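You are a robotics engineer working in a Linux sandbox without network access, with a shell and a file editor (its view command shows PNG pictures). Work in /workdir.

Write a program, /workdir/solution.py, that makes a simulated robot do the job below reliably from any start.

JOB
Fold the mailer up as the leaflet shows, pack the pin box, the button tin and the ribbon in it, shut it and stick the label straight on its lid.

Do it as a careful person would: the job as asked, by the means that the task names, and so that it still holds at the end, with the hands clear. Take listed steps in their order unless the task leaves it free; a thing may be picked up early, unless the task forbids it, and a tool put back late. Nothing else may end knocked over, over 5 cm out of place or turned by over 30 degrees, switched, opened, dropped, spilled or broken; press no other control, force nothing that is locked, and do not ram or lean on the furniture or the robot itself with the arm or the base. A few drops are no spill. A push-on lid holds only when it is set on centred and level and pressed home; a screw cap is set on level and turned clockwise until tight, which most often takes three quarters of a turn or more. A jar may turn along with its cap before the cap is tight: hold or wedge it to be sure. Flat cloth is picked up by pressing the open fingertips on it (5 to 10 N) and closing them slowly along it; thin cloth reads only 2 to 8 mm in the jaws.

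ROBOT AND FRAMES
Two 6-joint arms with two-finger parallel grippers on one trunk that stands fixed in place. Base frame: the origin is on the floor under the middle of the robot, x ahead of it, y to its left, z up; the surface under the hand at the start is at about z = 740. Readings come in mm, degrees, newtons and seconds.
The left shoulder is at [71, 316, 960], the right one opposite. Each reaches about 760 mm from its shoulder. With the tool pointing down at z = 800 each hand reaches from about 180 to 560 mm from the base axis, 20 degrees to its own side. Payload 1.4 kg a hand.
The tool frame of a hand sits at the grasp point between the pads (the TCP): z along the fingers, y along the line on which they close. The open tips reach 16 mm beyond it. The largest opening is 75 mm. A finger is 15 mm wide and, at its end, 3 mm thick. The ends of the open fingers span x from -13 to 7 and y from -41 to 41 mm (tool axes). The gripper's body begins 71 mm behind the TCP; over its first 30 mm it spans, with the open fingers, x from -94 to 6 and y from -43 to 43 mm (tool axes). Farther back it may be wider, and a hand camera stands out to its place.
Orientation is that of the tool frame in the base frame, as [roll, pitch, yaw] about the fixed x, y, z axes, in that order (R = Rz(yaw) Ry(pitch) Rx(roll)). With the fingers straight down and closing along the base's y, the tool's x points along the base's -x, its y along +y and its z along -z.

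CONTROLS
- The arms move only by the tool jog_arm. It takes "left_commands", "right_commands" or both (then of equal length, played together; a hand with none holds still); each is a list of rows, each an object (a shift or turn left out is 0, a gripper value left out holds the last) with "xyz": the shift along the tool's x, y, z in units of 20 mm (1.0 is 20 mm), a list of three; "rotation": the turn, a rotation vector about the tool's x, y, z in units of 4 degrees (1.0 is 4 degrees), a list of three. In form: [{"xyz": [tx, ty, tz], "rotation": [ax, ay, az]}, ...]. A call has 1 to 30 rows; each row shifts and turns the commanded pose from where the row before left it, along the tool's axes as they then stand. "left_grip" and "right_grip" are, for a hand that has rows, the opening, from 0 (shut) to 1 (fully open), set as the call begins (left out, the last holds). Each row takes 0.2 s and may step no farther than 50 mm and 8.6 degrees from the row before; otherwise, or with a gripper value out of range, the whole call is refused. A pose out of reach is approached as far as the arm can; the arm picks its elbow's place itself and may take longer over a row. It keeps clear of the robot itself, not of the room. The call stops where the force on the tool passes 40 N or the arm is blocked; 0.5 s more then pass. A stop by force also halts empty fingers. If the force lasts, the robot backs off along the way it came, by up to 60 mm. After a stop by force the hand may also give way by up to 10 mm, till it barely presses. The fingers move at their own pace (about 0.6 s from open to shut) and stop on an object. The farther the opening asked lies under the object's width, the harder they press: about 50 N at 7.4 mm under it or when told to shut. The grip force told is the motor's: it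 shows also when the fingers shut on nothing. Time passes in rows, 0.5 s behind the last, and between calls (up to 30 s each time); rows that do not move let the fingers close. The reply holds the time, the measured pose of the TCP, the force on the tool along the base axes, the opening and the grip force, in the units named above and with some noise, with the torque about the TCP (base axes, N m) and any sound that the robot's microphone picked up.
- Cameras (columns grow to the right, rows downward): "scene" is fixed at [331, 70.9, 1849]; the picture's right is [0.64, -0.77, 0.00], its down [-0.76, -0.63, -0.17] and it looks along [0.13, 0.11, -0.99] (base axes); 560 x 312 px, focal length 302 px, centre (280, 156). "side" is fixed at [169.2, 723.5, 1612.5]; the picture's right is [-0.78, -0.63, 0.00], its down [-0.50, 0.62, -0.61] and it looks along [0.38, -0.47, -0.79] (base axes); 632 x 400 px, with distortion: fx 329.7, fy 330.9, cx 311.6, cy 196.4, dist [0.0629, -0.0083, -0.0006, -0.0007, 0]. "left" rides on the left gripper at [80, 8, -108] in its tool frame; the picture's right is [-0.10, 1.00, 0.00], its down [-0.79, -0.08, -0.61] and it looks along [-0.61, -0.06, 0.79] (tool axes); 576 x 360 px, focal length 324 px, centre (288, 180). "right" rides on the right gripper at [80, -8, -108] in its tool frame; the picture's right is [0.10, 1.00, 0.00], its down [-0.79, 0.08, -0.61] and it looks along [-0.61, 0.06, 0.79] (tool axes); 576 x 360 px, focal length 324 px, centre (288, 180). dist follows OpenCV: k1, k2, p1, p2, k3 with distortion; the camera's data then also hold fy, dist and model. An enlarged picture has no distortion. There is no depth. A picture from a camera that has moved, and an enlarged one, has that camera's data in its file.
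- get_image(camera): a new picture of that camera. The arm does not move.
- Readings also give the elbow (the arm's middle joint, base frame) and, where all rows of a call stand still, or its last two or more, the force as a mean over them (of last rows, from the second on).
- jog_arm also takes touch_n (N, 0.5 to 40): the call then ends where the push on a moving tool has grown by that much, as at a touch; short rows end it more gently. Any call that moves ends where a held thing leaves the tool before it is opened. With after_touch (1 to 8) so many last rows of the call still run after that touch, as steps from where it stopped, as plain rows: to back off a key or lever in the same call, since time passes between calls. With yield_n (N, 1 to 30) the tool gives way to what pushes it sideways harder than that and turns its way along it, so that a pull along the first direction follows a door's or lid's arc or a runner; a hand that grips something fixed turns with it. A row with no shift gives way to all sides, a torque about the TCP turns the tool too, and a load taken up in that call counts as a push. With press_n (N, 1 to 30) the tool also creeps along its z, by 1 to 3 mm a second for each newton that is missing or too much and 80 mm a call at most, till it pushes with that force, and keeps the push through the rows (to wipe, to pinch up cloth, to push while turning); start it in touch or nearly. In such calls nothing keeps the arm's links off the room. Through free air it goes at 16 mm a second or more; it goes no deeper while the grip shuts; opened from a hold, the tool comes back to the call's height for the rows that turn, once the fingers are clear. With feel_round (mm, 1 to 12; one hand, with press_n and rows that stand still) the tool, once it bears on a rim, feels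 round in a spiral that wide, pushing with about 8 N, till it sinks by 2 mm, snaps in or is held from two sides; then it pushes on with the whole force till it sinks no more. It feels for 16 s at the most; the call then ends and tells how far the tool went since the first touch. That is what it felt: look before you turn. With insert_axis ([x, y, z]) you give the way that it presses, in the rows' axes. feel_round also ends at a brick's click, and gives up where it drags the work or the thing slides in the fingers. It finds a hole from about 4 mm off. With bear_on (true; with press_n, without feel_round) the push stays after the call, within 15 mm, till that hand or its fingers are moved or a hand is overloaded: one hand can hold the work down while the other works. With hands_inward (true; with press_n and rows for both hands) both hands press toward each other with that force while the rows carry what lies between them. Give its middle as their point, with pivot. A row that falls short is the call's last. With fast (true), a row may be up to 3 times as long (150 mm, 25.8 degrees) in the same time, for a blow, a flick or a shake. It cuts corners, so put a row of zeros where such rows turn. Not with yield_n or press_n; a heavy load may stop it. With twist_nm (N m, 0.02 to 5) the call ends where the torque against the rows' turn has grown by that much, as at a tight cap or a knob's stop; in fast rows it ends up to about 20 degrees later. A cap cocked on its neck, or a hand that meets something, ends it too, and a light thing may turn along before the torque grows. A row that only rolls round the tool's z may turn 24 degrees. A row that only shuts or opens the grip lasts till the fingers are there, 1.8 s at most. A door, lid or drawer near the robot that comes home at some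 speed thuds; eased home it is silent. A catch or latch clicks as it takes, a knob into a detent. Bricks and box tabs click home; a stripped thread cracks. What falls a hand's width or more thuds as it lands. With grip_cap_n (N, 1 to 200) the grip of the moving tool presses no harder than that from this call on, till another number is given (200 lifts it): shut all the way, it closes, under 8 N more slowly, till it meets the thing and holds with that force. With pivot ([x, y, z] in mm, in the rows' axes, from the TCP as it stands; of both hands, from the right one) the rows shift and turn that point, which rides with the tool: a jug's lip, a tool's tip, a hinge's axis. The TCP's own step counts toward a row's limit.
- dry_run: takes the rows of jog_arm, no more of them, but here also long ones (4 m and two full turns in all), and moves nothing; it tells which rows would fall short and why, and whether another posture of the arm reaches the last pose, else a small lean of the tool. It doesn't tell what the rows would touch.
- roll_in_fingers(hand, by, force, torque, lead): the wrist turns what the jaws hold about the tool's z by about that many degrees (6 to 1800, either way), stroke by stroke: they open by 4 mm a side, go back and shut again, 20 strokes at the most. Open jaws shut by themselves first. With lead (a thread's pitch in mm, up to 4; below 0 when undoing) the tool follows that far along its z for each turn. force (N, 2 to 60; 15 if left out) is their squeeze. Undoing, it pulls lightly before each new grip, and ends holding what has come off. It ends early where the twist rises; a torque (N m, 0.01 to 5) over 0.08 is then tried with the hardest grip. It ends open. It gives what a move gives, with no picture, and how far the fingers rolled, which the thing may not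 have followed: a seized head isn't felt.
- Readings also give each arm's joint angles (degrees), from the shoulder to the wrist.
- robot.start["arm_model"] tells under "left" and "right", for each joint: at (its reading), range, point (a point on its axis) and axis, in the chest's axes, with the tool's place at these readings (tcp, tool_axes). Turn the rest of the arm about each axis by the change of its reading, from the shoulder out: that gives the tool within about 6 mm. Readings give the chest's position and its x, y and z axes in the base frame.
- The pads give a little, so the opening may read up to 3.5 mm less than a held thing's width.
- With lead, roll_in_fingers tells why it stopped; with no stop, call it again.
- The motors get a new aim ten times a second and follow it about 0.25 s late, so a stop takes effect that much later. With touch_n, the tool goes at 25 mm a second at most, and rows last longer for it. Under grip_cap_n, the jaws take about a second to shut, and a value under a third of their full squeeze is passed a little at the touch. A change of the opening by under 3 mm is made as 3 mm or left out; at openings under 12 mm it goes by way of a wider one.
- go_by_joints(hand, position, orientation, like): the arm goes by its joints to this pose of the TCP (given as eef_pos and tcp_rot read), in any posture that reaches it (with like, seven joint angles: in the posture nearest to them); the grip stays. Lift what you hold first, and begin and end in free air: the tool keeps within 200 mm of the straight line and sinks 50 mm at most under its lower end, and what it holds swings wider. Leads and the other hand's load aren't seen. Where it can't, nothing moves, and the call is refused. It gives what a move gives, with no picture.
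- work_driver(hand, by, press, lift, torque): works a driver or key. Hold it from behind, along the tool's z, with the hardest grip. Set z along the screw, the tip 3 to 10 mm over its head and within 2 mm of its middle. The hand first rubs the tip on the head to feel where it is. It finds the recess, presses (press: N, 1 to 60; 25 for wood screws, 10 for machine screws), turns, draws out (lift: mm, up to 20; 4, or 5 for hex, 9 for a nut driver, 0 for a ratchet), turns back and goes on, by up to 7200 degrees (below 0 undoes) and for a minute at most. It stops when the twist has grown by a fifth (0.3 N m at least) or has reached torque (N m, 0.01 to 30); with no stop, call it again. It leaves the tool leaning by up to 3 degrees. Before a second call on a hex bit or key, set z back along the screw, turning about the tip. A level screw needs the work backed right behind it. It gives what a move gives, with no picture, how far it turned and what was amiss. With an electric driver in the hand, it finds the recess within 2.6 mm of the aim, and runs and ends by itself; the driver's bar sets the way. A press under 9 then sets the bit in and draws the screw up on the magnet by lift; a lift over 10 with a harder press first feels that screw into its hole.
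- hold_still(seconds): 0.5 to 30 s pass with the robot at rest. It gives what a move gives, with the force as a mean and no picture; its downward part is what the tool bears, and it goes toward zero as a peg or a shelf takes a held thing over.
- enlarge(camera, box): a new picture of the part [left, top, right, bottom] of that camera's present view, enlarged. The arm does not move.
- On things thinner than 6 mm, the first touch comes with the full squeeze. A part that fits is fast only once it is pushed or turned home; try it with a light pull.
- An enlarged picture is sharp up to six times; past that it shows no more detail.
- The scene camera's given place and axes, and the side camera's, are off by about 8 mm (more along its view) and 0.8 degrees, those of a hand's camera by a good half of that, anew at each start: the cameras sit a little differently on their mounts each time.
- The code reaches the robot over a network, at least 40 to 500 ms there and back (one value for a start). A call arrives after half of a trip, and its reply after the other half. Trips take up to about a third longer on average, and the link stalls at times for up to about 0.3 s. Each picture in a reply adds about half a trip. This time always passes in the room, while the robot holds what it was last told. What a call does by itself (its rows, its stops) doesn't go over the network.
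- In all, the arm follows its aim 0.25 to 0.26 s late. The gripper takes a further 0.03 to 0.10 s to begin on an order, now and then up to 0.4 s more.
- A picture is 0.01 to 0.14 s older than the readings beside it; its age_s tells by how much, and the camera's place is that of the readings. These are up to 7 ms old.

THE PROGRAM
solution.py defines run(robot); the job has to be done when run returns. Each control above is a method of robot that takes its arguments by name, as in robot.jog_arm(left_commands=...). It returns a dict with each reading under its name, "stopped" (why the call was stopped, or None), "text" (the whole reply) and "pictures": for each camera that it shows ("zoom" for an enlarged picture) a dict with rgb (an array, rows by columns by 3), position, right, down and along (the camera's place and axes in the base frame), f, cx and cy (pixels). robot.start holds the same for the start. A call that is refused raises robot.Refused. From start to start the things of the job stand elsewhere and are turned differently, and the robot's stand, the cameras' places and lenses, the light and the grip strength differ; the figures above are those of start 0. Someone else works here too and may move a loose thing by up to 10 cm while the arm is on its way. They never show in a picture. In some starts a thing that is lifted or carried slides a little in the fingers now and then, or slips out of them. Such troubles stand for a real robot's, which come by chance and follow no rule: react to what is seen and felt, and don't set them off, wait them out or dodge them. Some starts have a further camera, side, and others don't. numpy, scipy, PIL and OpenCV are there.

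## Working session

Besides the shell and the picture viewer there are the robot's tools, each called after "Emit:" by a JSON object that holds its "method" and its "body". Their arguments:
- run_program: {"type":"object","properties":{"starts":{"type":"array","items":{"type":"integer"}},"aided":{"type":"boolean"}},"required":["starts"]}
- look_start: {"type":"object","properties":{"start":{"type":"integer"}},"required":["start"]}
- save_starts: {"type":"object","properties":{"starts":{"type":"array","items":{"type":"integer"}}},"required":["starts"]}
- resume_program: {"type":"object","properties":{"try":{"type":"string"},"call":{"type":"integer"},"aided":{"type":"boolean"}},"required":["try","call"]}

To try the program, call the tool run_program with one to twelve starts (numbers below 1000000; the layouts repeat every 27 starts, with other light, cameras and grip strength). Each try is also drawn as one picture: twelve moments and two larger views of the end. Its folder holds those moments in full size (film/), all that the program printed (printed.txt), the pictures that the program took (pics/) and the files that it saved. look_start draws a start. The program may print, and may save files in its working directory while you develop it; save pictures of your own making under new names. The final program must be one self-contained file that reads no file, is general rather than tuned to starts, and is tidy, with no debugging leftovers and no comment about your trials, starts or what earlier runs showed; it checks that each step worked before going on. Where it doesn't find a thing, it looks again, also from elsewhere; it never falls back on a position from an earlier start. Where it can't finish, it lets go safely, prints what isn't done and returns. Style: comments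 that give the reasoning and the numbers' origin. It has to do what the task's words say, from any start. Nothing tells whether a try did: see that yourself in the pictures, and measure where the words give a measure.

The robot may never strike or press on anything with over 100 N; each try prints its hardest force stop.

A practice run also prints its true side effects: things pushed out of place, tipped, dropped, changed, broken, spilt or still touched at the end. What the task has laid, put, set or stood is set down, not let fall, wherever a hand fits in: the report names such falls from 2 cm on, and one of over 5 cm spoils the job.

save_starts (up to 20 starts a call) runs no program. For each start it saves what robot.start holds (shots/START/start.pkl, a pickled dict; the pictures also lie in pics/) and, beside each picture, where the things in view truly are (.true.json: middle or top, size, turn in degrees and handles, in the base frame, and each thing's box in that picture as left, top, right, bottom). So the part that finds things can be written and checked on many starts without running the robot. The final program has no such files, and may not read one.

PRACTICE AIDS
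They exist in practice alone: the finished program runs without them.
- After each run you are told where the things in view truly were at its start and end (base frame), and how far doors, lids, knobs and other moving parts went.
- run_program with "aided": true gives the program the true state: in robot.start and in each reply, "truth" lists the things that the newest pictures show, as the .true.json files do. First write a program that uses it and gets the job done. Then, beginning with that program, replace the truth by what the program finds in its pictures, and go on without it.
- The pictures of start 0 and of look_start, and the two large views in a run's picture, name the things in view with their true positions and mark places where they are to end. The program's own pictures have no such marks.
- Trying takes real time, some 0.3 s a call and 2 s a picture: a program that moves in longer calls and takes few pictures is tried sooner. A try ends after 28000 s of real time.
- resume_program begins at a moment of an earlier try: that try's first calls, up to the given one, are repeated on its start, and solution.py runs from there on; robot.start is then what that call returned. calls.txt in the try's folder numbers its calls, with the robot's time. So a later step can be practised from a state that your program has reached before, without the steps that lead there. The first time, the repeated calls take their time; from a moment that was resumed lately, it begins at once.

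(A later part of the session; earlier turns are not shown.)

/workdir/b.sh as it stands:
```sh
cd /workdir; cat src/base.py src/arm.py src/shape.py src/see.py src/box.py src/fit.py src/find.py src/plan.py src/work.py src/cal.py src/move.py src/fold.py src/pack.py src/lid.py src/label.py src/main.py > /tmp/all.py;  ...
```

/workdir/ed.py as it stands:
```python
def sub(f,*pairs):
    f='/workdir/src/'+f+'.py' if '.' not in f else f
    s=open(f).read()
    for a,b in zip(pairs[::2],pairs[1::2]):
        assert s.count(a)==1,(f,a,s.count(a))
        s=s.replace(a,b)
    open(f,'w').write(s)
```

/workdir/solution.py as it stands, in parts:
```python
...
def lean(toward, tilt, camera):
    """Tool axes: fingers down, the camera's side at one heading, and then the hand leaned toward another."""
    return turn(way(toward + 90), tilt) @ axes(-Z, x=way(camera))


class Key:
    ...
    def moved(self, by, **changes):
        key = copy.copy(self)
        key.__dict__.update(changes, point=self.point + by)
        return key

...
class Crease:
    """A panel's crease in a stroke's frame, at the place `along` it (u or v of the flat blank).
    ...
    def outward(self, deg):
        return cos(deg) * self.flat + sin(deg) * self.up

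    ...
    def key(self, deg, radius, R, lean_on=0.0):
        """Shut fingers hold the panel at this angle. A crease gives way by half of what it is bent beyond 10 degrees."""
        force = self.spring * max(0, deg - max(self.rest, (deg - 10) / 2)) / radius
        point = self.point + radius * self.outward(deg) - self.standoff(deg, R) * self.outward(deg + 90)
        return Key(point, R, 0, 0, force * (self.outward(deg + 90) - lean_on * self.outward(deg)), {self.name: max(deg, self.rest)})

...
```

```bash
cd /workdir && sed -n 300,520p src/work.py; cat src/main.py src/dev.py
```

```text
                    and self.make_way(self.body.other(arm), lambda shape: shape.from_arm(there) > 60)):
                self.travel(arm, q, 75)
                self.body.wait()
                return True
        return False

    def viewpoints(self, T=None, thorough=True):
        """Names of cameras to try, one after the other, with the arms put elsewhere in between; first for a thing at T."""
        if T is None:
            yield 'scene'
        else:
            # Into the mailer a hand sees much better: the walls' shadows and the lamp's glare do not blur the outlines.
            if not on_card(T) and not self.hidden(T, self.body.overhead[:3, 3]):
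                self.uncover(T[:3, 3])
                yield 'scene'
            for arm in sorted(self.body.arms, key=lambda arm: arm.side * T[1, 3]):
                with contextlib.suppress(Trouble):
                    yield from [arm.name] * self.overlook(arm, T)
        for swing in SWINGS * thorough:
            for arm in self.body.arms:
                with contextlib.suppress(Trouble):
                    for q in self.parks(arm, swing):
                        self.travel(arm, q, 75)
            self.body.wait()
            yield from ('scene', 'left', 'right')

    def make_way(self, arm, clear):
        """Take the arm aside, unless its shape is clear already. False if it is clear nowhere."""
        for q in [arm.aim_q, self.lookout(arm)] + self.parks(arm, *SWINGS[::-1]):
            if clear(Shape(arm, q, 75)):
                if q is not arm.aim_q:
                    self.travel(arm, q, 75)
                return True
        return False

    def uncover(self, point):
        """Let the scene camera see the point."""
        for arm in self.body.arms:
            self.make_way(arm, lambda shape: not shape.hides(point, self.body.overhead[:3, 3]))

    def standing(self, name, T):
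        """The pose T, at the height of what the thing would lie on there."""
        def over(F, size):
            return (np.abs(apply(inv(F), T[:3, 3])[:2]) < vec(*size[:2]) / 2).all()
        on_board = 'board' not in self.things or over(self.things['board'].T, SIZES['board'])
        height = SIZES['feeder'][2] if name == 'label' else CARD if over(self.mailer.M, (186, 98)) else SIZES['board'][2] * on_board
        return shifted(on_table(*T[:2, 3], heading(T[:, 0])), height * Z)

    def inspect(self, name, camera, T, reach=14, sway=90, expected=True):
        """The thing's pose if a close-up shows it near T and in T's plane, else None."""
        pic = self.body.close_up(camera, T[None, :3, 3], max(SIZES[name]) / 2 + reach + 15)
        # In glare or deep shadow only the shape is left, which does not tell the tin from the ribbon.
        for look in [None] + ['any change'] * (name in ITEMS and not on_card(T) and (expected or name == 'pin box')):
            outline = Outline(name, pic, T, look)
            x, score = outline.refine(np.zeros(3), reach, sway)
            inspected(self, name, camera, outline, x, score) #dev
            if score > outline.surely - EXPECTED * expected:
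                return outline.placed(x)

    def confirm(self, name, T):
        """A second look, with nothing in the way: what shows between the parts of an arm can pass for a thing."""
        seen = T
        for camera in self.viewpoints(T, thorough=False):
            seen = self.inspect(name, camera, T)
            if seen is not None:
                break
        return seen

    def find(self, name, likely=None, thorough=True):
        """A thing's pose: where it is likely to be, or else anywhere on the table or in the mailer."""
        def places(camera):
            if likely is not None:
                yield likely
            pic = self.body.look(camera)
            areas = [(self.standing(name, on_table(0, 0, 0)) @ pose(520 * X), (350, 750))]
            for F, reach in [(self.standing(name, self.mailer.M), (70, 35))] * (name in ITEMS) + areas:
                outline = Outline(name, pic, F)
                yield from map(outline.placed, outline.candidates(*reach))

        others = [T for T in map(self.where, set(ITEMS) - {name}) if T is not None]
        for camera in self.viewpoints(likely if likely is None else self.standing(name, likely), thorough):
            for place in places(camera):
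                # The outline of one item can be taken for another's.
                if place is likely or all(np.hypot(*(place - T)[:2, 3]) > 25 for T in others):
                    T = self.inspect(name, camera, self.standing(name, place), expected=place is likely)
                    if T is not None and place is not likely:
                        T = self.confirm(name, T)
                    if T is not None:
                        return T
        raise Trouble(f'the {name} is nowhere to be seen')

    def last_look(self, name, arm, T):
        """A thing's pose as the hand sees it that is about to take it at T. Someone may have moved it meanwhile."""
        seen = self.inspect(name, arm.name, T, 10, 12)
        missed, self.missed = self.missed, T if seen is None else None
        # If it was missed here before and has been found in the same place since, only this camera's view is poor.
        if seen is None and (missed is None or gap(missed, T)[0] > 5):
            raise Moved(f'the {name} was moved')
        return T if seen is None else seen

    def begin(self, stroke, load=0):
        """To the stroke's first key, with the other arm out of the way. Someone may have moved the mailer meanwhile."""
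        other, planned = self.body.other(stroke.arm), self.mailer
        self.rest(other)
        self.approach(stroke, load)
        off, _ = self.see(('scene', other.name))
        self.mailer = Mailer(self.mailer.M, planned.angles)
        if off > 10:
            raise Moved('the mailer was moved')
        self.mailer = planned

    # ------------------------------------------------------------------ at the work

    def rows(self, stroke, keys, mm=15, deg=6, fewest=1):
        """Motor angles and pushes along straight lines through the keys."""
        arm, self.latest = stroke.arm, stroke
        rows, A, q, push = [], arm.aim, arm.aim_q, arm.push
        for key in keys:
            B, next_push, arm.contact = key.placed(self.mailer.M, stroke.side)
            d, a = gap(A, B)
            n = int(max(d / mm, a / deg, np.linalg.norm(next_push - push) / 5, fewest) * 0.999) + 1
            for t in np.arange(1, n + 1) / n:
                q, left = arm.follow(between(A, B, t), q)
                if left > 0.5:
                    q, left = arm.follow(between(A, B, t), q, lever=50)     # at a joint's end the hand leans a little instead
                if left > 8:
                    raise Trouble(f'the {arm.name} arm cannot reach its work')
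                rows.append(np.r_[q, push + t * (next_push - push)])
            A, push = B, next_push
        return rows

    def go(self, stroke, *keys, mm=15, deg=6, squeeze=0, **options):
        """Through the keys in steps of that size, with the jaws as the first has them."""
        rows = self.rows(stroke, keys, mm, deg)
        stroke.arm.grip = max(0, keys[0].width - squeeze) / 75
        self.body.play({stroke.arm: rows}, **options)

    def poise(self, stroke, *keys, **options):
        """As go, but ending in free air and as exactly as the joints allow."""
        self.go(stroke, *keys, **options)
        self.body.settle(stroke.arm)

    def pinch(self, stroke, key):
        """Shut the jaws on card, which they read as 2 to 2.6 mm."""
        self.go(stroke, key, key, key, squeeze=CARD)
        if not 1 < stroke.arm.width < 6:
            raise Trouble(f'the {stroke.arm.name} jaws missed the card')

    def insist(self, stroke, *keys, within=3, **options):
        """As go, against card that pushes back: at each key the push grows till the fingertip is there. True if it is."""
        extra = np.zeros(3)
        for key in keys:
            for _ in range(6):
                self.go(stroke, *[key.moved(0, push=key.push + extra)] * 2, mm=8, **options)
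                frame = self.mailer.M[:3, :3] * vec(stroke.side, 1, 1)
                miss = (key.point - self.fingertip(stroke, key.finger)) * vec(0, 1, 1)
                if np.linalg.norm(miss) < within:
                    break
                extra += 0.8 * stroke.arm.force_for(frame @ miss) @ frame
                extra /= max(1, np.linalg.norm(extra) / 8)
            peek(self, f'{_} {key.point} {key.push + extra}', stroke, key.finger) #dev
            if np.linalg.norm(miss) > 3 * within:
                return False
        return True

    def fingertip(self, stroke, finger=0):
        """Where a fingertip is, in the stroke's own frame."""
        p = apply(stroke.arm.now, stroke.side * finger * stroke.arm.width / 2 * Y)
        return apply(inv(self.mailer.M), p) * vec(stroke.side, 1, 1)

    def follow_holder(self):
        """The mailer goes where the hand that holds it goes."""
        held, now = self.holder.keys[3].placed(np.eye(4), self.holder.side)[0], self.holder.arm.now
        yaw = heading((now @ inv(held))[:, 1]) - 90
        self.mailer = Mailer(on_table(*(now[:3, 3] - turn(Z, yaw) @ held[:3, 3])[:2], yaw), self.mailer.angles)

    @contextlib.contextmanager
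    def gripped(self, stroke):
        """One hand holds a panel meanwhile. The stroke's keys: above, around it, shut, and pressing down."""
        around_it, shut, upright = stroke.keys[1:4]
        self.begin(stroke)
        self.poise(stroke, around_it)
        self.pinch(stroke, shut)
        self.holder = stroke
        self.go(stroke, upright, squeeze=CARD)
        peek(self, f'held {upright.point}', stroke) #dev
        if abs(self.fingertip(stroke)[2] - upright.point[2]) > 11:
            raise Trouble(f'the {stroke.arm.name} jaws have no proper hold')
        self.expect(upright.angles)
        self.follow_holder()
        yield
        self.follow_holder()
        above, around_it, shut = stroke.keys[:3]        # they may have been revised meanwhile
        self.go(stroke, shut, squeeze=CARD)
        self.go(stroke, around_it, around_it, above)
        self.holder = None
        self.expect(stroke.keys[0].angles)

    @contextlib.contextmanager
    def pressed(self, *strokes):
        """One hand or both press the mailer down meanwhile. A stroke's keys: above, near, in touch, and pressing."""
        for stroke, start in zip(strokes, (self.begin, self.approach)):
            start(stroke)
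            self.poise(stroke, stroke.keys[1])
            # By degrees: fingertips that slip off an edge under the whole force hit the table hard.
            touch, press = stroke.keys[2:4]
            for share in (0.3, 0.6, 1):
                self.go(stroke, *[touch] * (share < 0.5), press.moved(0, push=share * press.push), mm=4)
                if self.fingertip(stroke)[2] < touch.point[2] - 7:
                    raise Trouble(f'the {stroke.arm.name} fingertips found no hold')
            peek(self, f'holds {touch.point}', stroke) #dev
        yield
        self.body.play({stroke.arm: self.rows(stroke, stroke.keys[2::-1]) for stroke in strokes})


# ---------------------------------------------------------------------------------------------- the job

def leaflet(bench):
    """The steps, in the leaflet's order."""
    left, right = bench.body.arms
    # The back wall comes first, or the lid's weight tips the blank over; and once more, as it has to stand by itself.
    walls = [FoldWall(bench, 'back wall', 76, 66), FoldWall(bench, 'front wall', 64, 54), FoldWall(bench, 'back wall', 84, 79)]
    edges = {arm: LiftEdge(bench, SIDE_PANELS[2], -28, arm.side) for arm in (right, left)}      # best before the front wall is in the way
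    ears = {arm: [FoldEar(bench, arm, 'right front ear'), FoldEar(bench, arm, 'right back ear')] for arm in edges}
    raising, rolling = {arm: RaiseSide(bench, arm) for arm in (left, right)}, {arm: RollSide(bench, arm) for arm in edges}
    packing = [Pack(bench, name) for name in SLOTS]
    closing = [FoldWing(bench, right), FoldWing(bench, left), FoldFlap(bench, 'fold the tuck flap'), Shut(bench, 'shut the lid'),
               LayLabel(bench, 'lay the label on the lid'), PressLabel(bench, 'stick the label down straight')]
    closing[0].needs = packing      # the last item may have pushed the first
    for arm in edges:
        chain = [*walls, *ears[arm], raising[arm], rolling[arm], *packing, *closing]
        for first, second in [*zip(chain, chain[1:]), (walls[0], edges[arm]), (edges[arm], raising[arm])]:
            second.after += (first,)
    return [walls[0], *edges.values(), *walls[1:], *ears[right], *ears[left], *raising.values(), *rolling.values(), *packing, *closing]


def advance(bench, steps):
    """Achieves the first step; or, if that has no room yet, one at the mailer's other end, which makes the mailer shorter."""
    ready = [step for step in steps if not set(step.after) & set(steps)]
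    for bench.tolerance, choice in ((9, ready[:1]), (11, ready), (np.inf, 3 * ready)):
        for step in choice:
            with contextlib.suppress(NoRoom):
                step.achieve()
                return steps.remove(step)
    raise Trouble(f'there is no room to {steps[0].what}')


def run(robot):
    robot = Counting(robot); to_log() #dev
    robot.start = pickle.load(open('/workdir/runs/' + RESUME, 'rb'))['start'] if RESUME else robot.start #dev
    bench = Bench(Body(robot))
    bench, first = begin_dev(bench, robot) #dev
    steps = leaflet(bench)
    steps = steps[max(0, first):STOP] #dev
    try:
        get_ready(bench)
        while steps:
            checkpoint(bench, steps) #dev
            advance(bench, steps)
        checkpoint(bench, steps) #dev
        print('Done: the mailer is folded, packed, shut and labelled.')
    except Exception as trouble:        # whatever went wrong, the hands have to let go
        import traceback; print(traceback.format_exc()) #dev
        print(f'Stopped: {trouble}.\nNot done:', ', '.join(dict.fromkeys(step.what for step in steps)))
        with contextlib.suppress(Trouble, robot.Refused):
            bench.back_off()
            bench.rest(*bench.body.arms)

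import pickle, os, sys
DIGITS = 0; WANT = ['F', 'B']
np.set_printoptions(suppress=True, precision=1, linewidth=200)
class Counting:
    def __init__(self, robot): self.r, self.n, self.start, self.Refused = robot, 0, robot.start, robot.Refused
    def __getattr__(self, k):
        f = getattr(self.r, k)
        def g(**kw):
            self.n += 1
            self.last = f(**kw)
            for t in self.last.get('truth', []): TRUTH[t['name']] = t
            if k in ('jog_arm', 'hold_still', 'go_by_joints'):
                for l in self.last['text'].splitlines():
                    if not (l.startswith(('time', 'chest', 'stops so')) or 'joints allow' in l or any(l.split(':')[0].endswith(e) for e in ('eef_pos', 'tcp_rot', 'force', 'moment', 'width', 'angles', 'elbow'))): print(f'   ({self.n})', l[:250])
            return self.last
        return g
def save(body, tag, **kw):
    r = body.robot; body.wait(); body.robot = None
    pickle.dump(dict(body=body.__dict__ and {k: v for k, v in body.__dict__.items() if k not in ('left', 'right', 'arms')}, left=body.left.__dict__ | {'chain': body.left.chain.__dict__}, right=body.right.__dict__ | {'chain': body.right.chain.__dict__}, n=r.n, start=r.start, **kw), open(f'{tag}.pkl', 'wb'))
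    body.robot = r
    print('SAVED', tag, 'call', r.n)
def load(robot, path):
    d = pickle.load(open(path, 'rb'))
    r = Counting(robot); r.n = d['n']; r.start = d['start']
    body = Body(r); body.__dict__.update(d['body']); body.robot = r
    for a in body.arms:
        ch = a.chain; ch.__dict__.update(d[a.name]['chain']); a.__dict__.update(d[a.name]); a.chain = ch
    return body, d
SHORT = {'floor': 'tip', 'front wall': 'F', 'back wall': 'B', 'lid': 'LID', 'tuck flap': 'T', 'right front ear': 'rfe', 'left front ear': 'lfe', 'right back ear': 'rbe', 'left back ear': 'lbe', 'right outer wall': 'RO', 'left outer wall': 'LO', 'right wall top': 'RT', 'left wall top': 'LT', 'right inner wall': 'RI', 'left inner wall': 'LI', 'right lid wing': 'rw', 'left lid wing': 'lw'}
def true_M(seen):
    a = seen['mailer']; ang = {k: seen['mailer ' + k]['now'] for k in PANELS if 'mailer ' + k in seen}
    def known(k): return k == 'floor' or (k in ang and known(PANELS[k].parent))
    ks = [k for k in ang if known(PANELS[k].parent)]; m = Mailer(np.eye(4), ang)
    def res(x):
        M = on_table(*x); out = [x - vec(*a['centre'][:2], a['yaw'])]
        for k in ks:
            F = M @ m.frames[PANELS[k].parent]; e = apply(inv(F), seen['mailer ' + k]['pivot']) - PANELS[k].hinge
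            out.append([e @ PANELS[k].out] + ([e @ PANELS[k].axis] if 'ear' not in k and 'wing' not in k else []))
        return np.concatenate(out)
    return on_table(*least_squares(res, vec(*a['centre'][:2], a['yaw']), loss='soft_l1').x)
def whence(e):
    import traceback
    return '@' + '>'.join(f.name for f in traceback.extract_tb(e.__traceback__)[2:]) + ' ' + ([f.line for f in traceback.extract_tb(e.__traceback__)][-2:][0] or '')[:70]
def why(s, **kw):
    for k, v in kw.items(): s.why[k] = min(v, s.why.get(k, 99))
def note(what, *strokes):
    for s in strokes: print('  *', what, s.arm.name, s.side, str(getattr(s, 'info', {k: np.round(v).astype(int).tolist() for k, v in s.how.items()})).replace('\n', '').replace('.', '').replace('  ', '').replace("'", ''), ' '.join(f'{k}:{v:.0f}' for k, v in s.why.items() if v < 10))
import time; T0 = time.time(); TRUTH = {}; CORR = np.eye(4); PEEK = True; STOP = None; RESUME = None; SURVEY = None
def announce(step): print(f'== {step.what} #{step.made} call {step.bench.body.robot.n} real {time.time() - T0:.0f} cpu {time.process_time():.0f}')
def angles_text(seen): return ' '.join(f"{v}={seen['mailer ' + k]['now']:.0f}" for k, v in SHORT.items() if 'mailer ' + k in seen and abs(seen['mailer ' + k]['now']) >= 1.5)
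def peek(bench, tag, stroke=None, finger=0, at=(0, 30, 50), size=150):
    body, M = bench.body, bench.mailer.M; r = body.robot; s = ''
    if stroke: tag += f' tip {bench.fingertip(stroke, finger)} w {stroke.arm.width} f {M[:3, :3].T @ stroke.arm.felt * vec(stroke.side, 1, 1)}'
    if PEEK:
        cam = 'side' if 'side' in r.start['pictures'] else 'scene'
        pic = Picture(r.start['pictures'][cam]); p = apply(M, at)
        c = pic.pixels(p); s = size * pic.f / np.linalg.norm(p - pic.T[:3, 3]); k = pic.size[0] / pic.size[1]
        rep = r.enlarge(camera=cam, box=[int(v) for v in np.clip([c[0] - s * k, c[1] - s, c[0] + s * k, c[1] + s], 0, np.tile(pic.size, 2))])
        seen = {t['name']: t for t in rep.get('truth', [])}; s = angles_text(seen)
        if 'mailer' in seen:
            m = seen['mailer']; e = inv(M) @ CORR @ true_M(seen); s += f" | M {e[0, 3]:.1f} {e[1, 3]:.1f} {heading(e[:, 0]):.1f}" + (f" tilt {m['tilt']}" if m['tilt'] else '')
    print(f'  [{r.n}] {tag}: {s}', '@', M[:2, 3].round(), body.heard[-40:])
def lpeek(bench, stroke, tag): peek(bench, tag, stroke, size=80)
def true_things(th, C=np.eye(4)):
    at = lambda n, z=0: C @ shifted(on_table(*th[n]['centre'][:2], th[n]['yaw']), z * Z)
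    out = {n: Thing(at(n, 8), ITEMS[n], 3) for n in ITEMS}
    a, b = (vec(*th[n]['centre']) for n in ('button tin', 'ribbon'))
    out['board'] = Thing(C @ on_table(*(a + b)[:2] / 2, heading(b - a) + 90), (100, 230, 8), 4)
    out['feeder'] = Thing(at('label') @ pose(47 * Y), SIZES['feeder']); out['label'] = Thing(at('label', 75), SIZES['label'])
    return out
def things_of(i, C=np.eye(4)):
    import json, glob
    return true_things({t['name']: t for t in json.load(open(glob.glob(f'/workdir/shots/{i}/pics/*scene.true.json')[0]))['things']}, C)
def true_mailer(guess):
    return Mailer(CORR @ true_M(TRUTH), {**guess.angles, 'floor': TRUTH['mailer']['tilt'] or 0, **{k: TRUTH['mailer ' + k]['now'] for k in SHORT if 'mailer ' + k in TRUTH}})
def compare(m, t):
    e = inv(t.M) @ m.M
    return f"err {e[0, 3]:.1f} {e[1, 3]:.1f} {heading(e[:, 0]):.1f} | " + ' '.join(f'{v}={m.angles[k]:.0f}' + (f'({t.angles[k]:.0f})' if abs(m.angles[k] - t.angles[k]) > 2.5 else '') for k, v in SHORT.items() if max(abs(m.angles[k]), abs(t.angles[k])) > 3)
def slim(p): return {k: v for k, v in p.__dict__.items() if k not in ('edges', 'evidence', 'logs')}
def surveyed(bench, guesses, loose, pics, share):
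    t = true_mailer(bench.mailer) if 'mailer' in TRUTH else bench.mailer; n = bench.body.robot.n
    pickle.dump(dict(guess=(guesses[0].M, guesses[0].angles), others=[g.angles for g in guesses[1:]], true=(t.M, t.angles), found=(bench.mailer.M, bench.mailer.angles), loose=loose, pics=[slim(p) for p in pics]), open(f'v{n:04d}.pkl', 'wb'))
    text = compare(bench.mailer, t)
    print(f'  <{n}> {share:.2f} at {bench.mailer.M[:2, 3].round()} {heading(bench.mailer.M[:, 0]):.0f}', text if len(pics) > 2 else text.split('|')[0])
    for k in [k for k in TRUTH if k.startswith('mailer ')]: del TRUTH[k]
def inspected(bench, name, camera, outline, x, score):
    T, t, e = outline.placed(x), TRUTH.get('parts board' if name == 'board' else name), ''
    if t: e = f"err {(T[:3, 3] - apply(CORR, t['centre']))[:2]} {wrap(heading(T[:, 0]) - t['yaw'] - heading(CORR[:, 0]), 180) * (not outline.round):.1f}"
    pickle.dump(dict(name=name, F=outline.F, x=x, pic=slim(outline.pic), true=t and apply(CORR, t['centre'])), open(f'i{bench.body.robot.n:04d}.pkl', 'wb'))
    print(f'  ({bench.body.robot.n}) {name} {camera} {score:.2f} at {T[:3, 3].round()} by {x}', e)
def calibrated(bench, pic, m):
    global CORR
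    if 'mailer' in TRUTH: CORR = bench.mailer.M @ inv(true_M(TRUTH))
    print('scene', round(RIM.agreement(bench.mailer, [bench.body.overhead], [pic], 2) / len(pic.edges[0]), 2), (inv(pic.T) @ bench.body.overhead)[:3, 3], 'corr', apply(CORR, bench.mailer.M[:3, 3]) - bench.mailer.M[:3, 3], round(heading(CORR[:, 0]), 2))
def checkpoint(bench, steps):
    k = len(leaflet(bench)[:STOP]) - len(steps); f = lambda d: {n: (t.T, t.size, t.berth) for n, t in d.items()}
    save(bench.body, f'k{k:02d}', k=k, M=bench.mailer.M, angles=bench.mailer.angles, things=f(bench.things), packed=f(bench.packed), table=bench.table, span=(bench.wall,), corr=CORR)
def begin_dev(bench, robot):
    global CORR, get_ready
    if not RESUME: return bench, 0
    body, d = load(robot.r, '/workdir/runs/' + RESUME); bench = Bench(body); bench.ground = TABLE
    bench.mailer, bench.table, CORR = Mailer(d['M'], d['angles']), d['table'], d['corr']
    bench.things, bench.packed = ({n: Thing(*v) for n, v in d[k].items()} for k in ('things', 'packed'))
    bench.wall = d['span'][0]
    if SURVEY:
        bench.mailer = Mailer(*pickle.load(open(f"/workdir/runs/{RESUME.split('/')[0]}/v{SURVEY:04d}.pkl", 'rb'))['found'])
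        body.robot.n = SURVEY; body.wait(); body.anchor(*body.arms)
        for a in body.arms: a.resync()
    get_ready = lambda bench: None
    return bench, d['k']
def to_log():
    import builtins
    global print
    def print(*a):
        with open('log.txt', 'a') as f: builtins.print(*a, file=f)
        if str(a[0]).startswith(('Done', 'Stopped')): builtins.print(str(a[0]).split('\n')[0])
def felt(self):
    T, ax, pt = self.chain.joints(self.q)
    doubt = STIFF * np.radians(STICK)
    return np.linalg.lstsq(cross(ax, apply(T, TIP * Z + self.contact) - pt) / 1000 / doubt[:, None], self.torque / doubt, rcond=None)[0]
Arm.felt = property(felt)
```

```bash
cd /workdir && cat src/move.py; ls runs | tail -30; cat ov lf
```

```text
# ---------------------------------------------------------------------------------------------- holding and moving the mailer

LID_TOP = 62.0          # height of the shut lid
DICE = np.random.default_rng(0)
EFFORT = 5              # by how much a plan's score has to gain for a move of the mailer to be worth it


def along(key, D):
    return [key.moved(0, carried=between(np.eye(4), D, t)) for t in np.linspace(0, 1, 4)]


def carrying(keys, D):
    """The keys of a grip; if it takes the mailer along by D, also those of that way and of letting go."""
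    return keys if D is None else keys + along(keys[3], D) + [key.moved(0, carried=D) for key in keys[1::-1]]


def by_front_wall(bench, arm, D=None, force=9):
    """The jaws take the front wall from above, stand it upright and press the mailer down by it, or take it along by D."""
    wall = PANELS['front wall']

    def make(u, tilt, rest=bench.angle('front wall')):
        def at(deg, width, force=0):
            point = apply(about(wall.hinge, wall.axis, deg), (u, -88, CARD / 2))
            return Key(point, turn(wall.axis, deg - 90) @ lean(0, tilt, 0), width, push=-force * Z, angles={'front wall': deg})
        # Steeply: fingers that came along their own length would rub on a side wall and push the mailer away.
        above = at(rest, 36).moved(turn(wall.axis, rest - 90) @ vec(12, 0, 45))
        return carrying([above, at(rest, 36), at(rest, CARD), at(90, CARD, force)], D)

    return variants([arm], make, ['front wall'], u=around(55, 10, 3, 1), tilt=around(42, 8, 4, 0, 2 if D is None else 0.5))


def lid_frame(lid, flap=0, wall=90):
    """The tuck flap's frame; with the flap straight, that is the lid's too."""
    creases = ('back wall', wall), ('lid', lid), ('tuck flap', flap)
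    return functools.reduce(np.dot, [about(PANELS[name].hinge, PANELS[name].axis, deg) for name, deg in creases])


def by_flap(u, v, slant, lid, flap, wall=90):
    """The jaws hold the flap from its free edge, slanting to their own side, their tips at u, v of the flat blank."""
    F = lid_frame(lid, flap, wall)
    return Key(apply(F, (u, v, CARD / 2)), F[:3, :3] @ axes(-way(90 - slant), way(-slant)), CARD,
               angles={'back wall': wall, 'lid': lid, 'tuck flap': flap})


def by_lid(bench, arm, lid, force, D=None):
    """As by_front_wall, but the jaws reach over the straight flap down to the lid, and hold that at this angle."""
    def make(u, slant):
        shut = by_flap(u, 195, slant, rest, 0, wall)
        opened = shut.moved(0, width=40)
        return carrying([opened.back(85), opened, shut, by_flap(u, 195, slant, lid, 0).moved(0, push=-force * Z)], D)

    rest, wall = bench.angle('lid'), bench.angle('back wall')
    return variants([arm], make, ['lid', 'tuck flap'], u=around(55, 10, 2, 1), slant=around(25, 10, 2, 4, 0.3))


def on_side_wall(arm, force=17):
    """Shut fingers press on the top of a side wall, leaning away from the lid's wing. Their edge lies aslant, as that top is narrow."""
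    def make(v, toward, tilt):
        down = Key((91, v, 64 + 3 * sin(tilt)), lean(toward, tilt, toward - 90), 0).moved(-3 * cos(tilt) * X)
        return [down.back(45).moved(10 * Z), down.moved(6 * Z), down, down.moved(0, push=-force * Z, angles={'lid': 60})]

    return variants([arm], make, list(PANELS), v=around(-20, 12, 1, 1), toward=around(-24, 12, 0, 2), tilt=around(45, 8, 1, 1))


def by_pressing(bench, D, arms, places, height, force):
    """Two fingertips press on level card and take it along by D: they grip it twice as well as the table does."""
    def make(u, toward, tilt):
        R = lean(toward, tilt, toward)
        down = Key((u, -8, height + 6 * abs(R[2, 0])), R, 56, angles={'floor': 0})
        keys = [down.back(45).moved((10 + bench.angle('floor')) * Z, angles={}), down.moved(8 * Z), down, down.moved(0, push=-force * Z)]
        shift = apply(D, down.point) - down.point
        dragging = down.moved(0, push=force * (0.45 * shift / max(np.linalg.norm(shift), 10) - Z))
        return keys + along(dragging, D) + [key.moved(0, carried=D) for key in keys[::-3]]

    headings = {base + off: abs(off) / 10 for base in (0, 180) for off in (0, -20, 20, -40, 40)}
    tilts = around(30, 15, 2, 1) if height > CARD else around(0, 15, 1, 2)      # on the lid, two hands have to lean apart
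    return variants(arms, make, ['lid'] * (height > CARD), side=1, u=places, toward=headings, tilt=tilts)


def plan_move(bench, D):
    arms, shut = bench.body.arms, bench.angle('lid') > 80
    if bench.angle('front wall') > 50 and not shut:
        plans = [bench.plan([stroke for arm in arms for stroke in by_front_wall(bench, arm, D, 1)])]
        if plans[0][0] > 10 and bench.angle('tuck flap') < 20:      # the lid is the softer handle, but easier to reach
            plans.append(bench.plan([stroke for arm in arms for stroke in by_lid(bench, arm, bench.angle('lid'), 1, D)]))
        return best_of(plans)
    end, height = (64, LID_TOP) if shut else (124, CARD)

    def own_end(arm):
        return by_pressing(bench, D, [arm], {end * arm.side: 0}, height, 7)

    # One hand alone hardly turns the mailer about itself, so it takes the end that has farther to go.
    ways = {u: np.linalg.norm(apply(D, u * X) - u * X) for u in (end, -end)}
    alone = {u: 20 - 10 * far / max(ways.values()) for u, far in ways.items()}
    return best_of([bench.plan_pair(own_end(arms[0]), own_end), bench.plan(by_pressing(bench, D, arms, alone, height, 10))])


def move_toward(bench, goal):
    """One leg of the way; pressing fingertips slip by a fifth of it, and must stay on their panel."""
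    M, walled = bench.mailer.M, bench.angle('front wall') > 50 and bench.angle('lid') <= 80
    most = 1 / max(1, *np.divide(gap(M, goal), (220, 45) if walled else (110, 35)))
    for share in (most, 0.6 * most, 0.3 * most):
        D = inv(M) @ between(M, goal, share)
        _, *strokes = plan_move(bench, D)
        if strokes:
            break
    else:
        raise Trouble('no hand has room to move the mailer')
    note(f'move {goal[:2, 3].round()} {heading(goal[:, 0]):.0f} x{share:.1f}', *strokes) #dev
    # Briskly: the back wall sinks by most of a degree for each second of sliding.
    if walled:
        with bench.gripped(strokes[0]):
            bench.go(strokes[0], *strokes[0].keys[5:8], squeeze=CARD, mm=40, deg=8)
    else:
        with bench.pressed(*strokes):
            count = int(np.dot(gap(np.eye(4), D), (1, 2.2)) / 50) + 1       # the same for both hands, to keep them in step
            bench.body.play({stroke.arm: bench.rows(stroke, stroke.keys[4:9], 40, 8, count) for stroke in strokes})
            bench.mailer = bench.mailer.carried(D)
        bench.mailer = Mailer(between(M, goal, 0.85 * share), bench.mailer.angles)


def likely_places(bench, strokes):
    """Poses that the mailer can be slid to, first those that promise room for strokes like these (planned at HANDIEST)."""
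    M, room = bench.mailer.M, bench.clearance()
    card = apply(inv(M), bench.mailer.points(PANELS))
    feet = cv2.convexHull(np.float32(card[(card[:, 2] < 25) & (card[:, 1] > -90), :2]))[:, 0]
    parts = [np.c_[shape.points()] for stroke in strokes for shape in stroke.shapes]
    hands = np.unique(12 * np.round(np.vstack(parts + [np.r_[HANDIEST[:3, 3], 0]]) / 12), axis=0)
    hands = hands[hands[:, 2] - hands[:, 3] < TABLE + 110]

    def awkward(T):
        off = np.r_[T[:2, 3] - HANDIEST[:2, 3], heading(T[:, 0]) + 90] / (45, 170, 22)
        spare = room(apply(T @ inv(HANDIEST), hands[:, :3]), hands[:, 3]) - 15
        return off @ off + np.dot(gap(M, T), (1 / 100, 1 / 35)) + min(0.3 * crowding(spare), 9) + 0.3 * max(0, 22 - room(apply(T, card)))

    offset = DICE.uniform(-1, 1, 3) * (15, 15, 7.5)     # so that a second search tries other places
    grid = [on_table(*x + offset) for x in itertools.product(range(305, 486, 30), range(-280, 321, 30), range(-135, -44, 15))]
    for T in sorted((T for T in grid if room(apply(T, card)) > 12), key=awkward):
        tightest = min(18, room(apply(M, card)) - 2, room(apply(T, card)) - 2)
        if (all(room(apply(between(M, T, t), card)) > tightest for t in np.arange(0.1, 1, 0.1))
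                and all(bench.on_top(*apply(T, (*foot, 0))[:2]) for foot in feet)):
            yield T


def make_room(bench, plan):
    """The strokes of plan(bench). The mailer is moved first if they would have much more room elsewhere."""
    here = plan(bench)
    free = plan(bench.supposing(HANDIEST, things={})) if here[0] > EFFORT else here
    if here[0] >= free[0] + EFFORT:
        look_around(bench)
        here = plan(bench)
    for tolerance in (bench.tolerance, np.inf):
        if here[0] < free[0] + EFFORT:
            break
        least, goal = here[0] - EFFORT, None
        for n, T in enumerate(likely_places(bench, free[1:])):
            least, goal = best_of([(least, goal), (plan(bench.supposing(T))[0], T)])
            if least < free[0] + np.interp(n, [0, 12, 150], [1, 7, 18]) or n > 150:
                break
        print(f'  here {here[0]:.1f} free {free[0]:.1f} best {least:.1f} after', locals().get('n')) #dev
        if (here[0] if goal is None else least) > free[0] + tolerance:
            return strokes_of(NO_PLAN)
        if goal is None:
            break
        left = np.inf
        while left > 1:
            move_toward(bench, goal)
            bench.survey()
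            before, left = left, np.divide(gap(bench.mailer.M, goal), (20, 6)).max()
            if left > before - 0.4:
                break
        here = plan(bench)
        if here[0] < least + EFFORT:
            break
    return strokes_of(here)


class Step:
    """One thing to achieve: plan finds its strokes, do makes them, and done judges by what was seen afterwards."""
    tries = 4
    after = ()          # steps that have to come first
    needs = ()          # steps that are made good first, if they no longer hold
    loose = ()          # creases that may have any angle afterwards
    others = ()         # how several creases lie if it fails

    def __init__(self, bench, what):
        self.bench, self.what, self.made = bench, what, 0

    def attempt(self):
        self.do(*make_room(self.bench, self.plan))

    def look(self):
        self.bench.survey(self.loose, self.others)

    def recover(self):
        for last in (False, True):
            try:
                self.bench.back_off()
                self.look()
                return look_around(self.bench)
            except Trouble:
                if last:
                    raise

    def achieve(self):
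        why, self.made = 'it did not stay', 0
        for _ in range(self.tries + 3):
            if self.done() or self.made >= self.tries:
                break
            for step in self.needs:
                step.achieve()
            announce(self) #dev
            self.bench.latest = None
            try:
                self.attempt()
                self.look()
                self.made += 1
            except Trouble as trouble:
                print('  TROUBLE', trouble, whence(trouble)) #dev
                print(f'A try to {self.what} was broken off: {trouble}.')
                why = trouble
                if not isinstance(trouble, Moved):
                    self.made += 1
                    self.bench.failed += filter(None, [self.bench.latest])
                if self.bench.latest or not isinstance(trouble, NoRoom):
                    self.recover()
                if isinstance(trouble, NoRoom):
                    raise
        if not self.done():
            raise Trouble(f'could not {self.what} ({why})')
103_start1105
103_start1106
104_start2027
104_start2029
104_start2031
104_start2032
104_start2034
104_start2035
104_start2037
104_start2039
104_start2043
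104_start2044
104_start2047
104_start2049
105_start2025
105_start2026
105_start2028
105_start2030
105_start2033
105_start2036
105_start2041
105_start2045
105_start2046
105_start2048
105_start2050
105_start2051
106_start2041
107_start2041
107_start2050
108_start2050
#!/usr/bin/env python3
import sys,glob,re
AB=[('lift the ','^'),('fold up the back wall','B'),('fold up the front wall','F'),('fold in the ',''),('right ','r'),('left ','l'),('back ear','be'),('front ear','fe'),('raise the ','up.'),('side',''),('roll the ','roll.'),('inner wall over',''),('inner wall','I'),('pack the ',''),('button ',''),(' box',''),('fold the ',''),('lid wing','w'),('tuck ',''),(' the lid',''),('lay the label on','lay'),('stick the label down straight','press')]
for f in sorted(glob.glob(f'/workdir/runs/{sys.argv[1]}*/log.txt')):
    out=[]; last=''
    for l in open(f):
        if l.startswith('=='):
            w=l[3:l.index('#')].strip()
            for a,b in AB: w=w.replace(a,b)
            m=re.search(r' B=(\d+)',last)
            out.append(w+(f'[B{m[1]}]' if m and w.startswith('roll.r') else ''))
        elif '* move' in l: out.append('>')
        elif 'staged' in l: out.append('s')
        elif 'TROUBLE' in l: out.append('!('+l.split('TROUBLE')[1].strip()[:36]+')')
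        elif re.search(r'the force|out of reach|blocked|thud',l): out.append('!!'+l.strip()[:60])
        elif l.startswith(('Done','Stopped')): out.append(l.strip()[:70 if l[0]=='S' else 4])
        elif l.startswith('  <') and '|' in l: last=l
        elif l.startswith('calibrated'): out.append('c'+l.split()[-1])
    print(f.split('/')[-2][9:],' '.join(out).replace(' >','>'))
#!/bin/sh
# lf NNN_startS from to : compact log between patterns
W=250 /workdir/lg $1 "$2" | sed -n "1,/${3:-NEVER}/p" | grep -vE "^ <[0-9]+> [0-9.]+ at [^|]*$|^k[0-9][0-9] |^Not done" | sed -E "s/ err [-0-9. ]*\|/ |/; s/ heard:.*//; s/\.[0-9]([] ,])/\1/g; s/ (${X:-none})=[-0-9()]*//g" | cut -c1-${W:-160}
```

```bash
cd /workdir && cat src/fit.py src/box.py
```

```text
# ---------------------------------------------------------------------------------------------- seeing the folded mailer

class Rim:
    """Points along the blank's cut edges and creases, each with its panel and the direction across the edge."""
    CORNER = vec(230, 120)
    FINE = (4, 2, 1.2)      # mm within which edges count in the last rounds of a fit

    def __init__(self):
        self.names = list(PANELS)
        self.map = np.full((390, 460), 255, np.uint8)       # the panel that each square mm belongs to
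        for i, panel in enumerate(PANELS.values()):
            cv2.fillPoly(self.map, [np.int32(panel.shape[:, :2] + self.CORNER + 0.5)], i)
        rows = []
        for shape in (OUTLINE, SLOT[::-1], [(-u, v) for u, v in SLOT]):
            for a, b in zip(np.array(shape), np.roll(shape, -1, 0)):
                n = round(np.linalg.norm(b - a) / 3)
                for p in a + np.outer((np.arange(n) + 0.5) / max(n, 1), b - a):
                    out = unit(b - a)[::-1] * [1, -1]
                    depth = [cv2.pointPolygonTest(np.float32(panel.shape[:, :2]), tuple(p - out), True) for panel in PANELS.values()]
                    rows.append([*p, CARD / 2, *out, 0, np.argmax(depth)])
        cuts = len(rows)
        for i, panel in enumerate(list(PANELS.values())[1:], 1):
            ends = panel.shape[np.abs(panel.shape @ panel.out - panel.at) < 1] @ panel.axis
            rows += [[*(panel.hinge + t * panel.axis), *panel.out, i] for t in np.arange(ends.min() + 1.5, ends.max(), 3)]
        rows = np.array(rows)
        self.points, self.out, self.panel, self.cut = rows[:, :3], rows[:, 3:6], rows[:, 6].astype(int), np.arange(len(rows)) < cuts
        self.parent = np.array([self.names.index(panel.parent or 'floor') for panel in PANELS.values()])[self.panel]
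        self.carries = np.eye(len(PANELS), dtype=bool)      # [panel, crease]: does that crease move the panel?
        for i, panel in enumerate(list(PANELS.values())[1:], 1):
            self.carries[i] |= self.carries[self.names.index(panel.parent)]

    def seen(self, mailer, eye):
        """Where a teal face ends as seen from eye: points, the direction away from the teal, and their panels."""
        frames = np.array(list(mailer.frames.values()))
        F = frames[self.panel]
        P = np.einsum('nij,nj->ni', F[:, :3, :3], self.points) + F[:, :3, 3]
        out, before = (np.einsum('nij,nj->ni', G[:, :3, :3], self.out) for G in (F, frames[self.parent]))
        facing, cut = ((eye - P) * F[:, :3, 2]).sum(1, keepdims=True), ((eye - P) * out).sum(1, keepdims=True)
        front = F[:, :3, 2] * np.where(facing > 0, 1, -1)
        away = (np.abs(facing) * out - cut * front) / np.hypot(facing, cut)
        # Where the brown cut shows, teal card behind it ends there too. A crease is an edge if both its panels lie to one side.
        brown = self.cut & (cut[:, 0] > 0.5 * np.abs(facing[:, 0]))
        ridge = ~self.cut & ((before * away).sum(1) < 0)
        P, away, panel = (np.concatenate([a[self.cut], b[brown], c[ridge]]) for a, b, c in (
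            (P + front * CARD / 2, P - front * CARD / 2, P - away * CARD / 2), (away, -away, -away), (self.panel,) * 3))
        free = np.ones(len(P), bool)
        for i, back in enumerate(map(inv, frames)):
            p, e = apply(back, P) - CARD / 2 * Z, apply(back, eye) - CARD / 2 * Z
            behind = np.flatnonzero((p[:, 2] * np.sign(e[2]) < -2) & (panel != i))
            hit = (p[behind] + (e - p[behind]) * p[behind, 2:] / (p[behind, 2:] - e[2]))[:, :2] + self.CORNER + 0.5
            free[behind] &= self.map[tuple(np.int32(np.clip(hit, 0, (459, 389))).T[::-1])] != i
        return P[free], away[free], panel[free]

    def match(self, mailer, camera, pic, scale):
        """For each edge point of the picture: the rim's point that is most like it, its miss in mm, and how far to trust it."""
        R, eye = camera[:3, :3], camera[:3, 3]
        P, away, panel = self.seen(mailer, eye)
        c, m = (P - eye) @ R, away @ R
        rays, normals = pic.edges
        depth, weight = c[:, 2].mean(), 6 + 2 * scale
        tree = cKDTree(np.c_[depth * c[:, :2] / c[:, 2:], weight * m[:, :2] / np.linalg.norm(m[:, :2], axis=1, keepdims=True)])
        far, i = tree.query(np.c_[depth * rays[:, :2], weight * normals])
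        miss = (m[i] * (c[i] - rays * c[i, 2:])).sum(1)
        return P[i], away[i], panel[i], miss, (far < 3 + 2.5 * scale) / (1 + (miss / scale) ** 2) ** 2

    def agreement(self, mailer, cameras, pics, scale):
        """How many edge points agree, less one for each 25 pixels of card left out or of wood covered."""
        total = 0
        for camera, pic in zip(cameras, pics):
            covered = np.zeros(pic.evidence.shape, np.uint8)
            for name, F in mailer.frames.items():
                c = apply(inv(camera) @ F, PANELS[name].shape)
                cv2.fillPoly(covered, [np.int32(pic.centre + pic.f * c[:, :2] / np.maximum(c[:, 2:], 20))], 1)
            wrong = (pic.evidence > 0).sum() - pic.evidence[covered > 0].sum()
            total += self.match(mailer, camera, pic, scale)[-1].sum() - wrong / 25
        return total

    def fit(self, guess, doubts, pics, scales=(24, 14, 8) + FINE):
        """Move the mailer, its creases and the cameras till the rim lies on the edges seen.

        doubts are the expected errors of guess: x, y, yaw, then each panel's angle.
        Gives how many edge points agree, the mailer and the cameras' poses."""
        n = len(doubts)
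        spread = np.concatenate([doubts] + [pic.doubts for pic in pics])
        x = np.zeros(len(spread))
        for scale in np.repeat(scales, 3):
            M = shifted(guess.M @ pose(0 * Z, turn(Z, x[2])), vec(x[0], x[1], 0))
            mailer = Mailer(M, {name: guess.angles[name] + change for name, change in zip(self.names, x[3:n])})
            hinges = [(M[:3, 3], Z)] + [(apply(F, PANELS[name].hinge), F[:3, :3] @ PANELS[name].axis) for name, F in mailer.frames.items()]
            at, axis = map(np.array, zip(*hinges))
            A, b, cameras = np.diag(spread ** -2), -x * spread ** -2, []
            for k, pic in enumerate(pics):
                own = slice(n + 6 * k, n + 6 * k + 6)
                cameras.append(pic.T @ nudge(x[own]))
                R, eye = cameras[k][:3, :3], cameras[k][:3, 3]
                P, away, panel, miss, trust = self.match(mailer, cameras[k], pic, scale)
                J = np.zeros((len(P), len(x)))
                J[:, :2] = away[:, :2]
                J[:, 2:n] = np.radians(cross(P, away) @ axis.T - away @ cross(axis, at).T)
                J[:, 3:n] *= self.carries[panel]
                J[:, own] = -np.c_[away @ R, np.radians(cross(P - eye, away) @ R)]
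                # Neighbouring points share their errors, so each counts for a fraction only.
                JW = J.T * trust / (2 + 1.2 * scale) ** 2
                A, b = A + JW @ J, b - JW @ miss
            x += np.linalg.solve(A, b)
        return self.agreement(mailer, cameras, pics, 2), mailer, cameras

    def search(self, guesses, pics, loose):
        """As fit, from the best of the guesses; the mailer may have been moved far, and the creases named in loose may
        have any angle. Gives the mailer and the share of the edges seen that it explains."""
        doubts = np.r_[15, 15, 6, [6 if name in loose else 1.5 for name in self.names]]
        edges = max(300, sum(len(pic.edges[0]) for pic in pics))
        better = functools.partial(max, key=lambda found: found[0])
        best = better([self.fit(guess, doubts, pics) for guess in guesses])
        # From afar, the edges of the contents draw the front and back walls onto the wrong one of their two faces.
        near = [guesses[0]] + [Mailer(best[1].M @ pose(v * Y), best[1].angles) for v in (-6, 6)]
        best = better([best] + [self.fit(guess, doubts, pics, self.FINE) for guess in near])
        for guess in (guesses[0].folded({'floor': deg}) for deg in (0, guesses[0].angles['back wall'])):
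            if best[0] > 0.35 * edges:
                break
            middle = guess.points(PANELS).mean(0)
            card = np.argwhere(largest(pics[0].evidence > 0))[::9, ::-1]
            shift = pics[0].on_level(card, middle[2]).mean(0) - middle if len(card) else 0 * Z
            for M in [guess.M] + [shifted(about(middle, Z, yaw) @ guess.M, shift) for yaw in (0, 20, -20, 40, -40)]:
                best = better(best, self.fit(Mailer(M, guess.angles), doubts, pics))
        for name in loose:
            _, mailer, cameras = best
            others = [mailer.folded({name: deg}) for deg in range(-20, 125, 10) if abs(deg - mailer.angles[name]) > 7]
            scores = [self.agreement(other, cameras, pics, 7) for other in others]
            if max(scores) > self.agreement(mailer, cameras, pics, 7) + 2:
                found = self.fit(others[np.argmax(scores)], doubts, pics, (8,) + self.FINE)
                best = found if found[0] > best[0] + 6 else best
        # The dashes printed on a shut lid look like the edge of one that has sunk into the box, which it cannot.
        return best[1].folded({'lid': min(93, best[1].angles['lid'])}), best[0] / edges


RIM = Rim()


# ---------------------------------------------------------------------------------------------- the mailer

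def rectangle(u0, u1, v0, v1):
    return [(u0, v0), (u1, v0), (u1, v1), (u0, v1)]


class Panel:
    """A stiff piece of the blank. It hangs on its parent by a crease that lies `at` mm along `out`."""

    def __init__(self, parent, out, at, shape):
        self.parent, self.out, self.at = parent, out, at
        self.hinge, self.axis = at * out + CARD / 2 * Z, np.cross(out, Z)
        self.shape = np.c_[shape, np.full(len(shape), CARD / 2)]
        self.length = np.ptp(self.shape @ self.axis)
        rim = [np.linspace(a, b, int(np.linalg.norm(b - a) / 5) + 1, endpoint=False) for a, b in zip(self.shape, np.roll(self.shape, -1, 0))]
        lo, hi = self.shape.min(0), self.shape.max(0)
        grid = [(u, v, CARD / 2) for u in np.arange(lo[0] + 6, hi[0], 8) for v in np.arange(lo[1] + 6, hi[1], 8)
                if cv2.pointPolygonTest(np.float32(shape), (u, v), True) > 3]
        self.points = np.vstack(rim + [np.reshape(grid, (-1, 3))])


def cut_panels():
    panels = {'floor': Panel(None, -Y, -49, rectangle(-93.3, 93.3, -49, 49)),
              'front wall': Panel('floor', -Y, 49, mirrored(FRONT[1:] + [(90.5, -49)])),
              'back wall': Panel('floor', Y, 49, rectangle(-90.5, 90.5, 49, 110.3)),
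              'lid': Panel('back wall', Y, 110, rectangle(-82.6, 82.6, 110, 205)),
              'tuck flap': Panel('lid', Y, 205, mirrored(FLAP))}
    for name, s in (('right', 1), ('left', -1)):
        for part, parent, at, shape in (('front ear', 'front wall', 90, np.array(EAR) * [1, -1]), ('back ear', 'back wall', 90, EAR),
                                        ('lid wing', 'lid', 82.2, WING), ('outer wall', 'floor', 93.3, rectangle(93.3, 154.2, -50, 50)),
                                        ('wall top', name + ' outer wall', 154.2, rectangle(154.2, 161.2, -46.2, 46.2)),
                                        ('inner wall', name + ' wall top', 161.2, [(161.2, -46), (220.2, -43.2), (220.2, 43.2), (161.2, 46)])):
            panels[f'{name} {part}'] = Panel(parent, s * X, at, np.array(shape) * [s, 1])
    return panels


PANELS = cut_panels()
HANDIEST = on_table(425, 0, -90)        # nearer, a leaning hand meets the trunk; farther, the wrists run out of reach


def on_side(name, side):
    return name if side > 0 else ' '.join({'right': 'left', 'left': 'right'}.get(word, word) for word in name.split())


class Mailer:
    """Where the mailer stands (M) and how far each crease is folded, in degrees.

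    The floor's angle is that by which the lid's weight has tipped it up about its back edge."""

    def __init__(self, M, angles=None):
        self.M, self.angles = M, dict(dict.fromkeys(PANELS, 0.0), **(angles or {}))
        self.frames = {}
        for name, panel in PANELS.items():
            self.frames[name] = self.frames.get(panel.parent, M) @ about(panel.hinge, panel.axis, self.angles[name])

    def folded(self, angles, side=1):
        return Mailer(self.M, {**self.angles, **{on_side(name, side): deg for name, deg in angles.items()}}) if angles else self

    def carried(self, D):
        return self if np.array_equal(D, np.eye(4)) else Mailer(self.M @ D, self.angles)

    def points(self, names):
        return np.vstack([np.empty((0, 3))] + [apply(self.frames[n], PANELS[n].points) for n in names])
```

```bash
cd /workdir && ls runs/105_start2050 runs/105_start2050/* | head -60; cat runs/105_start2050/printed.txt; ls runs/108_start2050
```

```text
runs/105_start2050:
calls.txt
film
film.png
i0835.pkl
i0836.pkl
i0837.pkl
i0838.pkl
log.txt
pics
printed.txt
solution.py
v0829.pkl
v0834.pkl
v0842.pkl
v0899.pklls: cannot access 'runs/105_start2050/*': No such file or directory
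cat: runs/105_start2050/printed.txt: No such file or directory
```

```bash
cd /workdir && cp -r src old/src_108 && cat > /tmp/e.py <<'E'
from ed import sub
sub('fold', """        crease = Crease(held.mailer, self.name, self.arm.side, self.along)

        def make(toward, tilt):
            R = lean(toward, tilt, toward - 90)
            behind = crease.key(crease.rest, 36, R).moved(-14 * crease.outward(crease.rest + 90))
            sweep = [crease.key(deg, 37, R,""", """        crease = Crease(held.mailer, self.name, self.arm.side, self.along)
        missed = self.made * (crease.rest < 40)         # then begin farther behind the ear, and nearer to its crease

        def make(toward, tilt):
            R, radius = lean(toward, tilt, toward - 90), 37 - 3 * missed
            behind = crease.key(crease.rest, radius - 1, R).moved(-(14 + 4 * missed) * crease.outward(crease.rest + 90))
            sweep = [crease.key(deg, radius, R,""",
"""            home = [crease.key(deg, radius, R).moved(0, push=0 * Z, angles={self.name: max(deg, 85)})
                    for deg, radius in ((120, 37), (90, 38), (60, 43))]""",
"""            home = [crease.key(deg, radius + out, R).moved(0, push=0 * Z, angles={self.name: max(deg, 85)})
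                    for deg, out in ((120, 0), (90, 1), (60, 6))]""")
E
PYTHONPATH=. python3 /tmp/e.py && sh b.sh && grep -n "missed = self.made" solution.py
```

```text
2195:        missed = self.made * (crease.rest < 40)         # then begin farther behind the ear, and nearer to its crease
```

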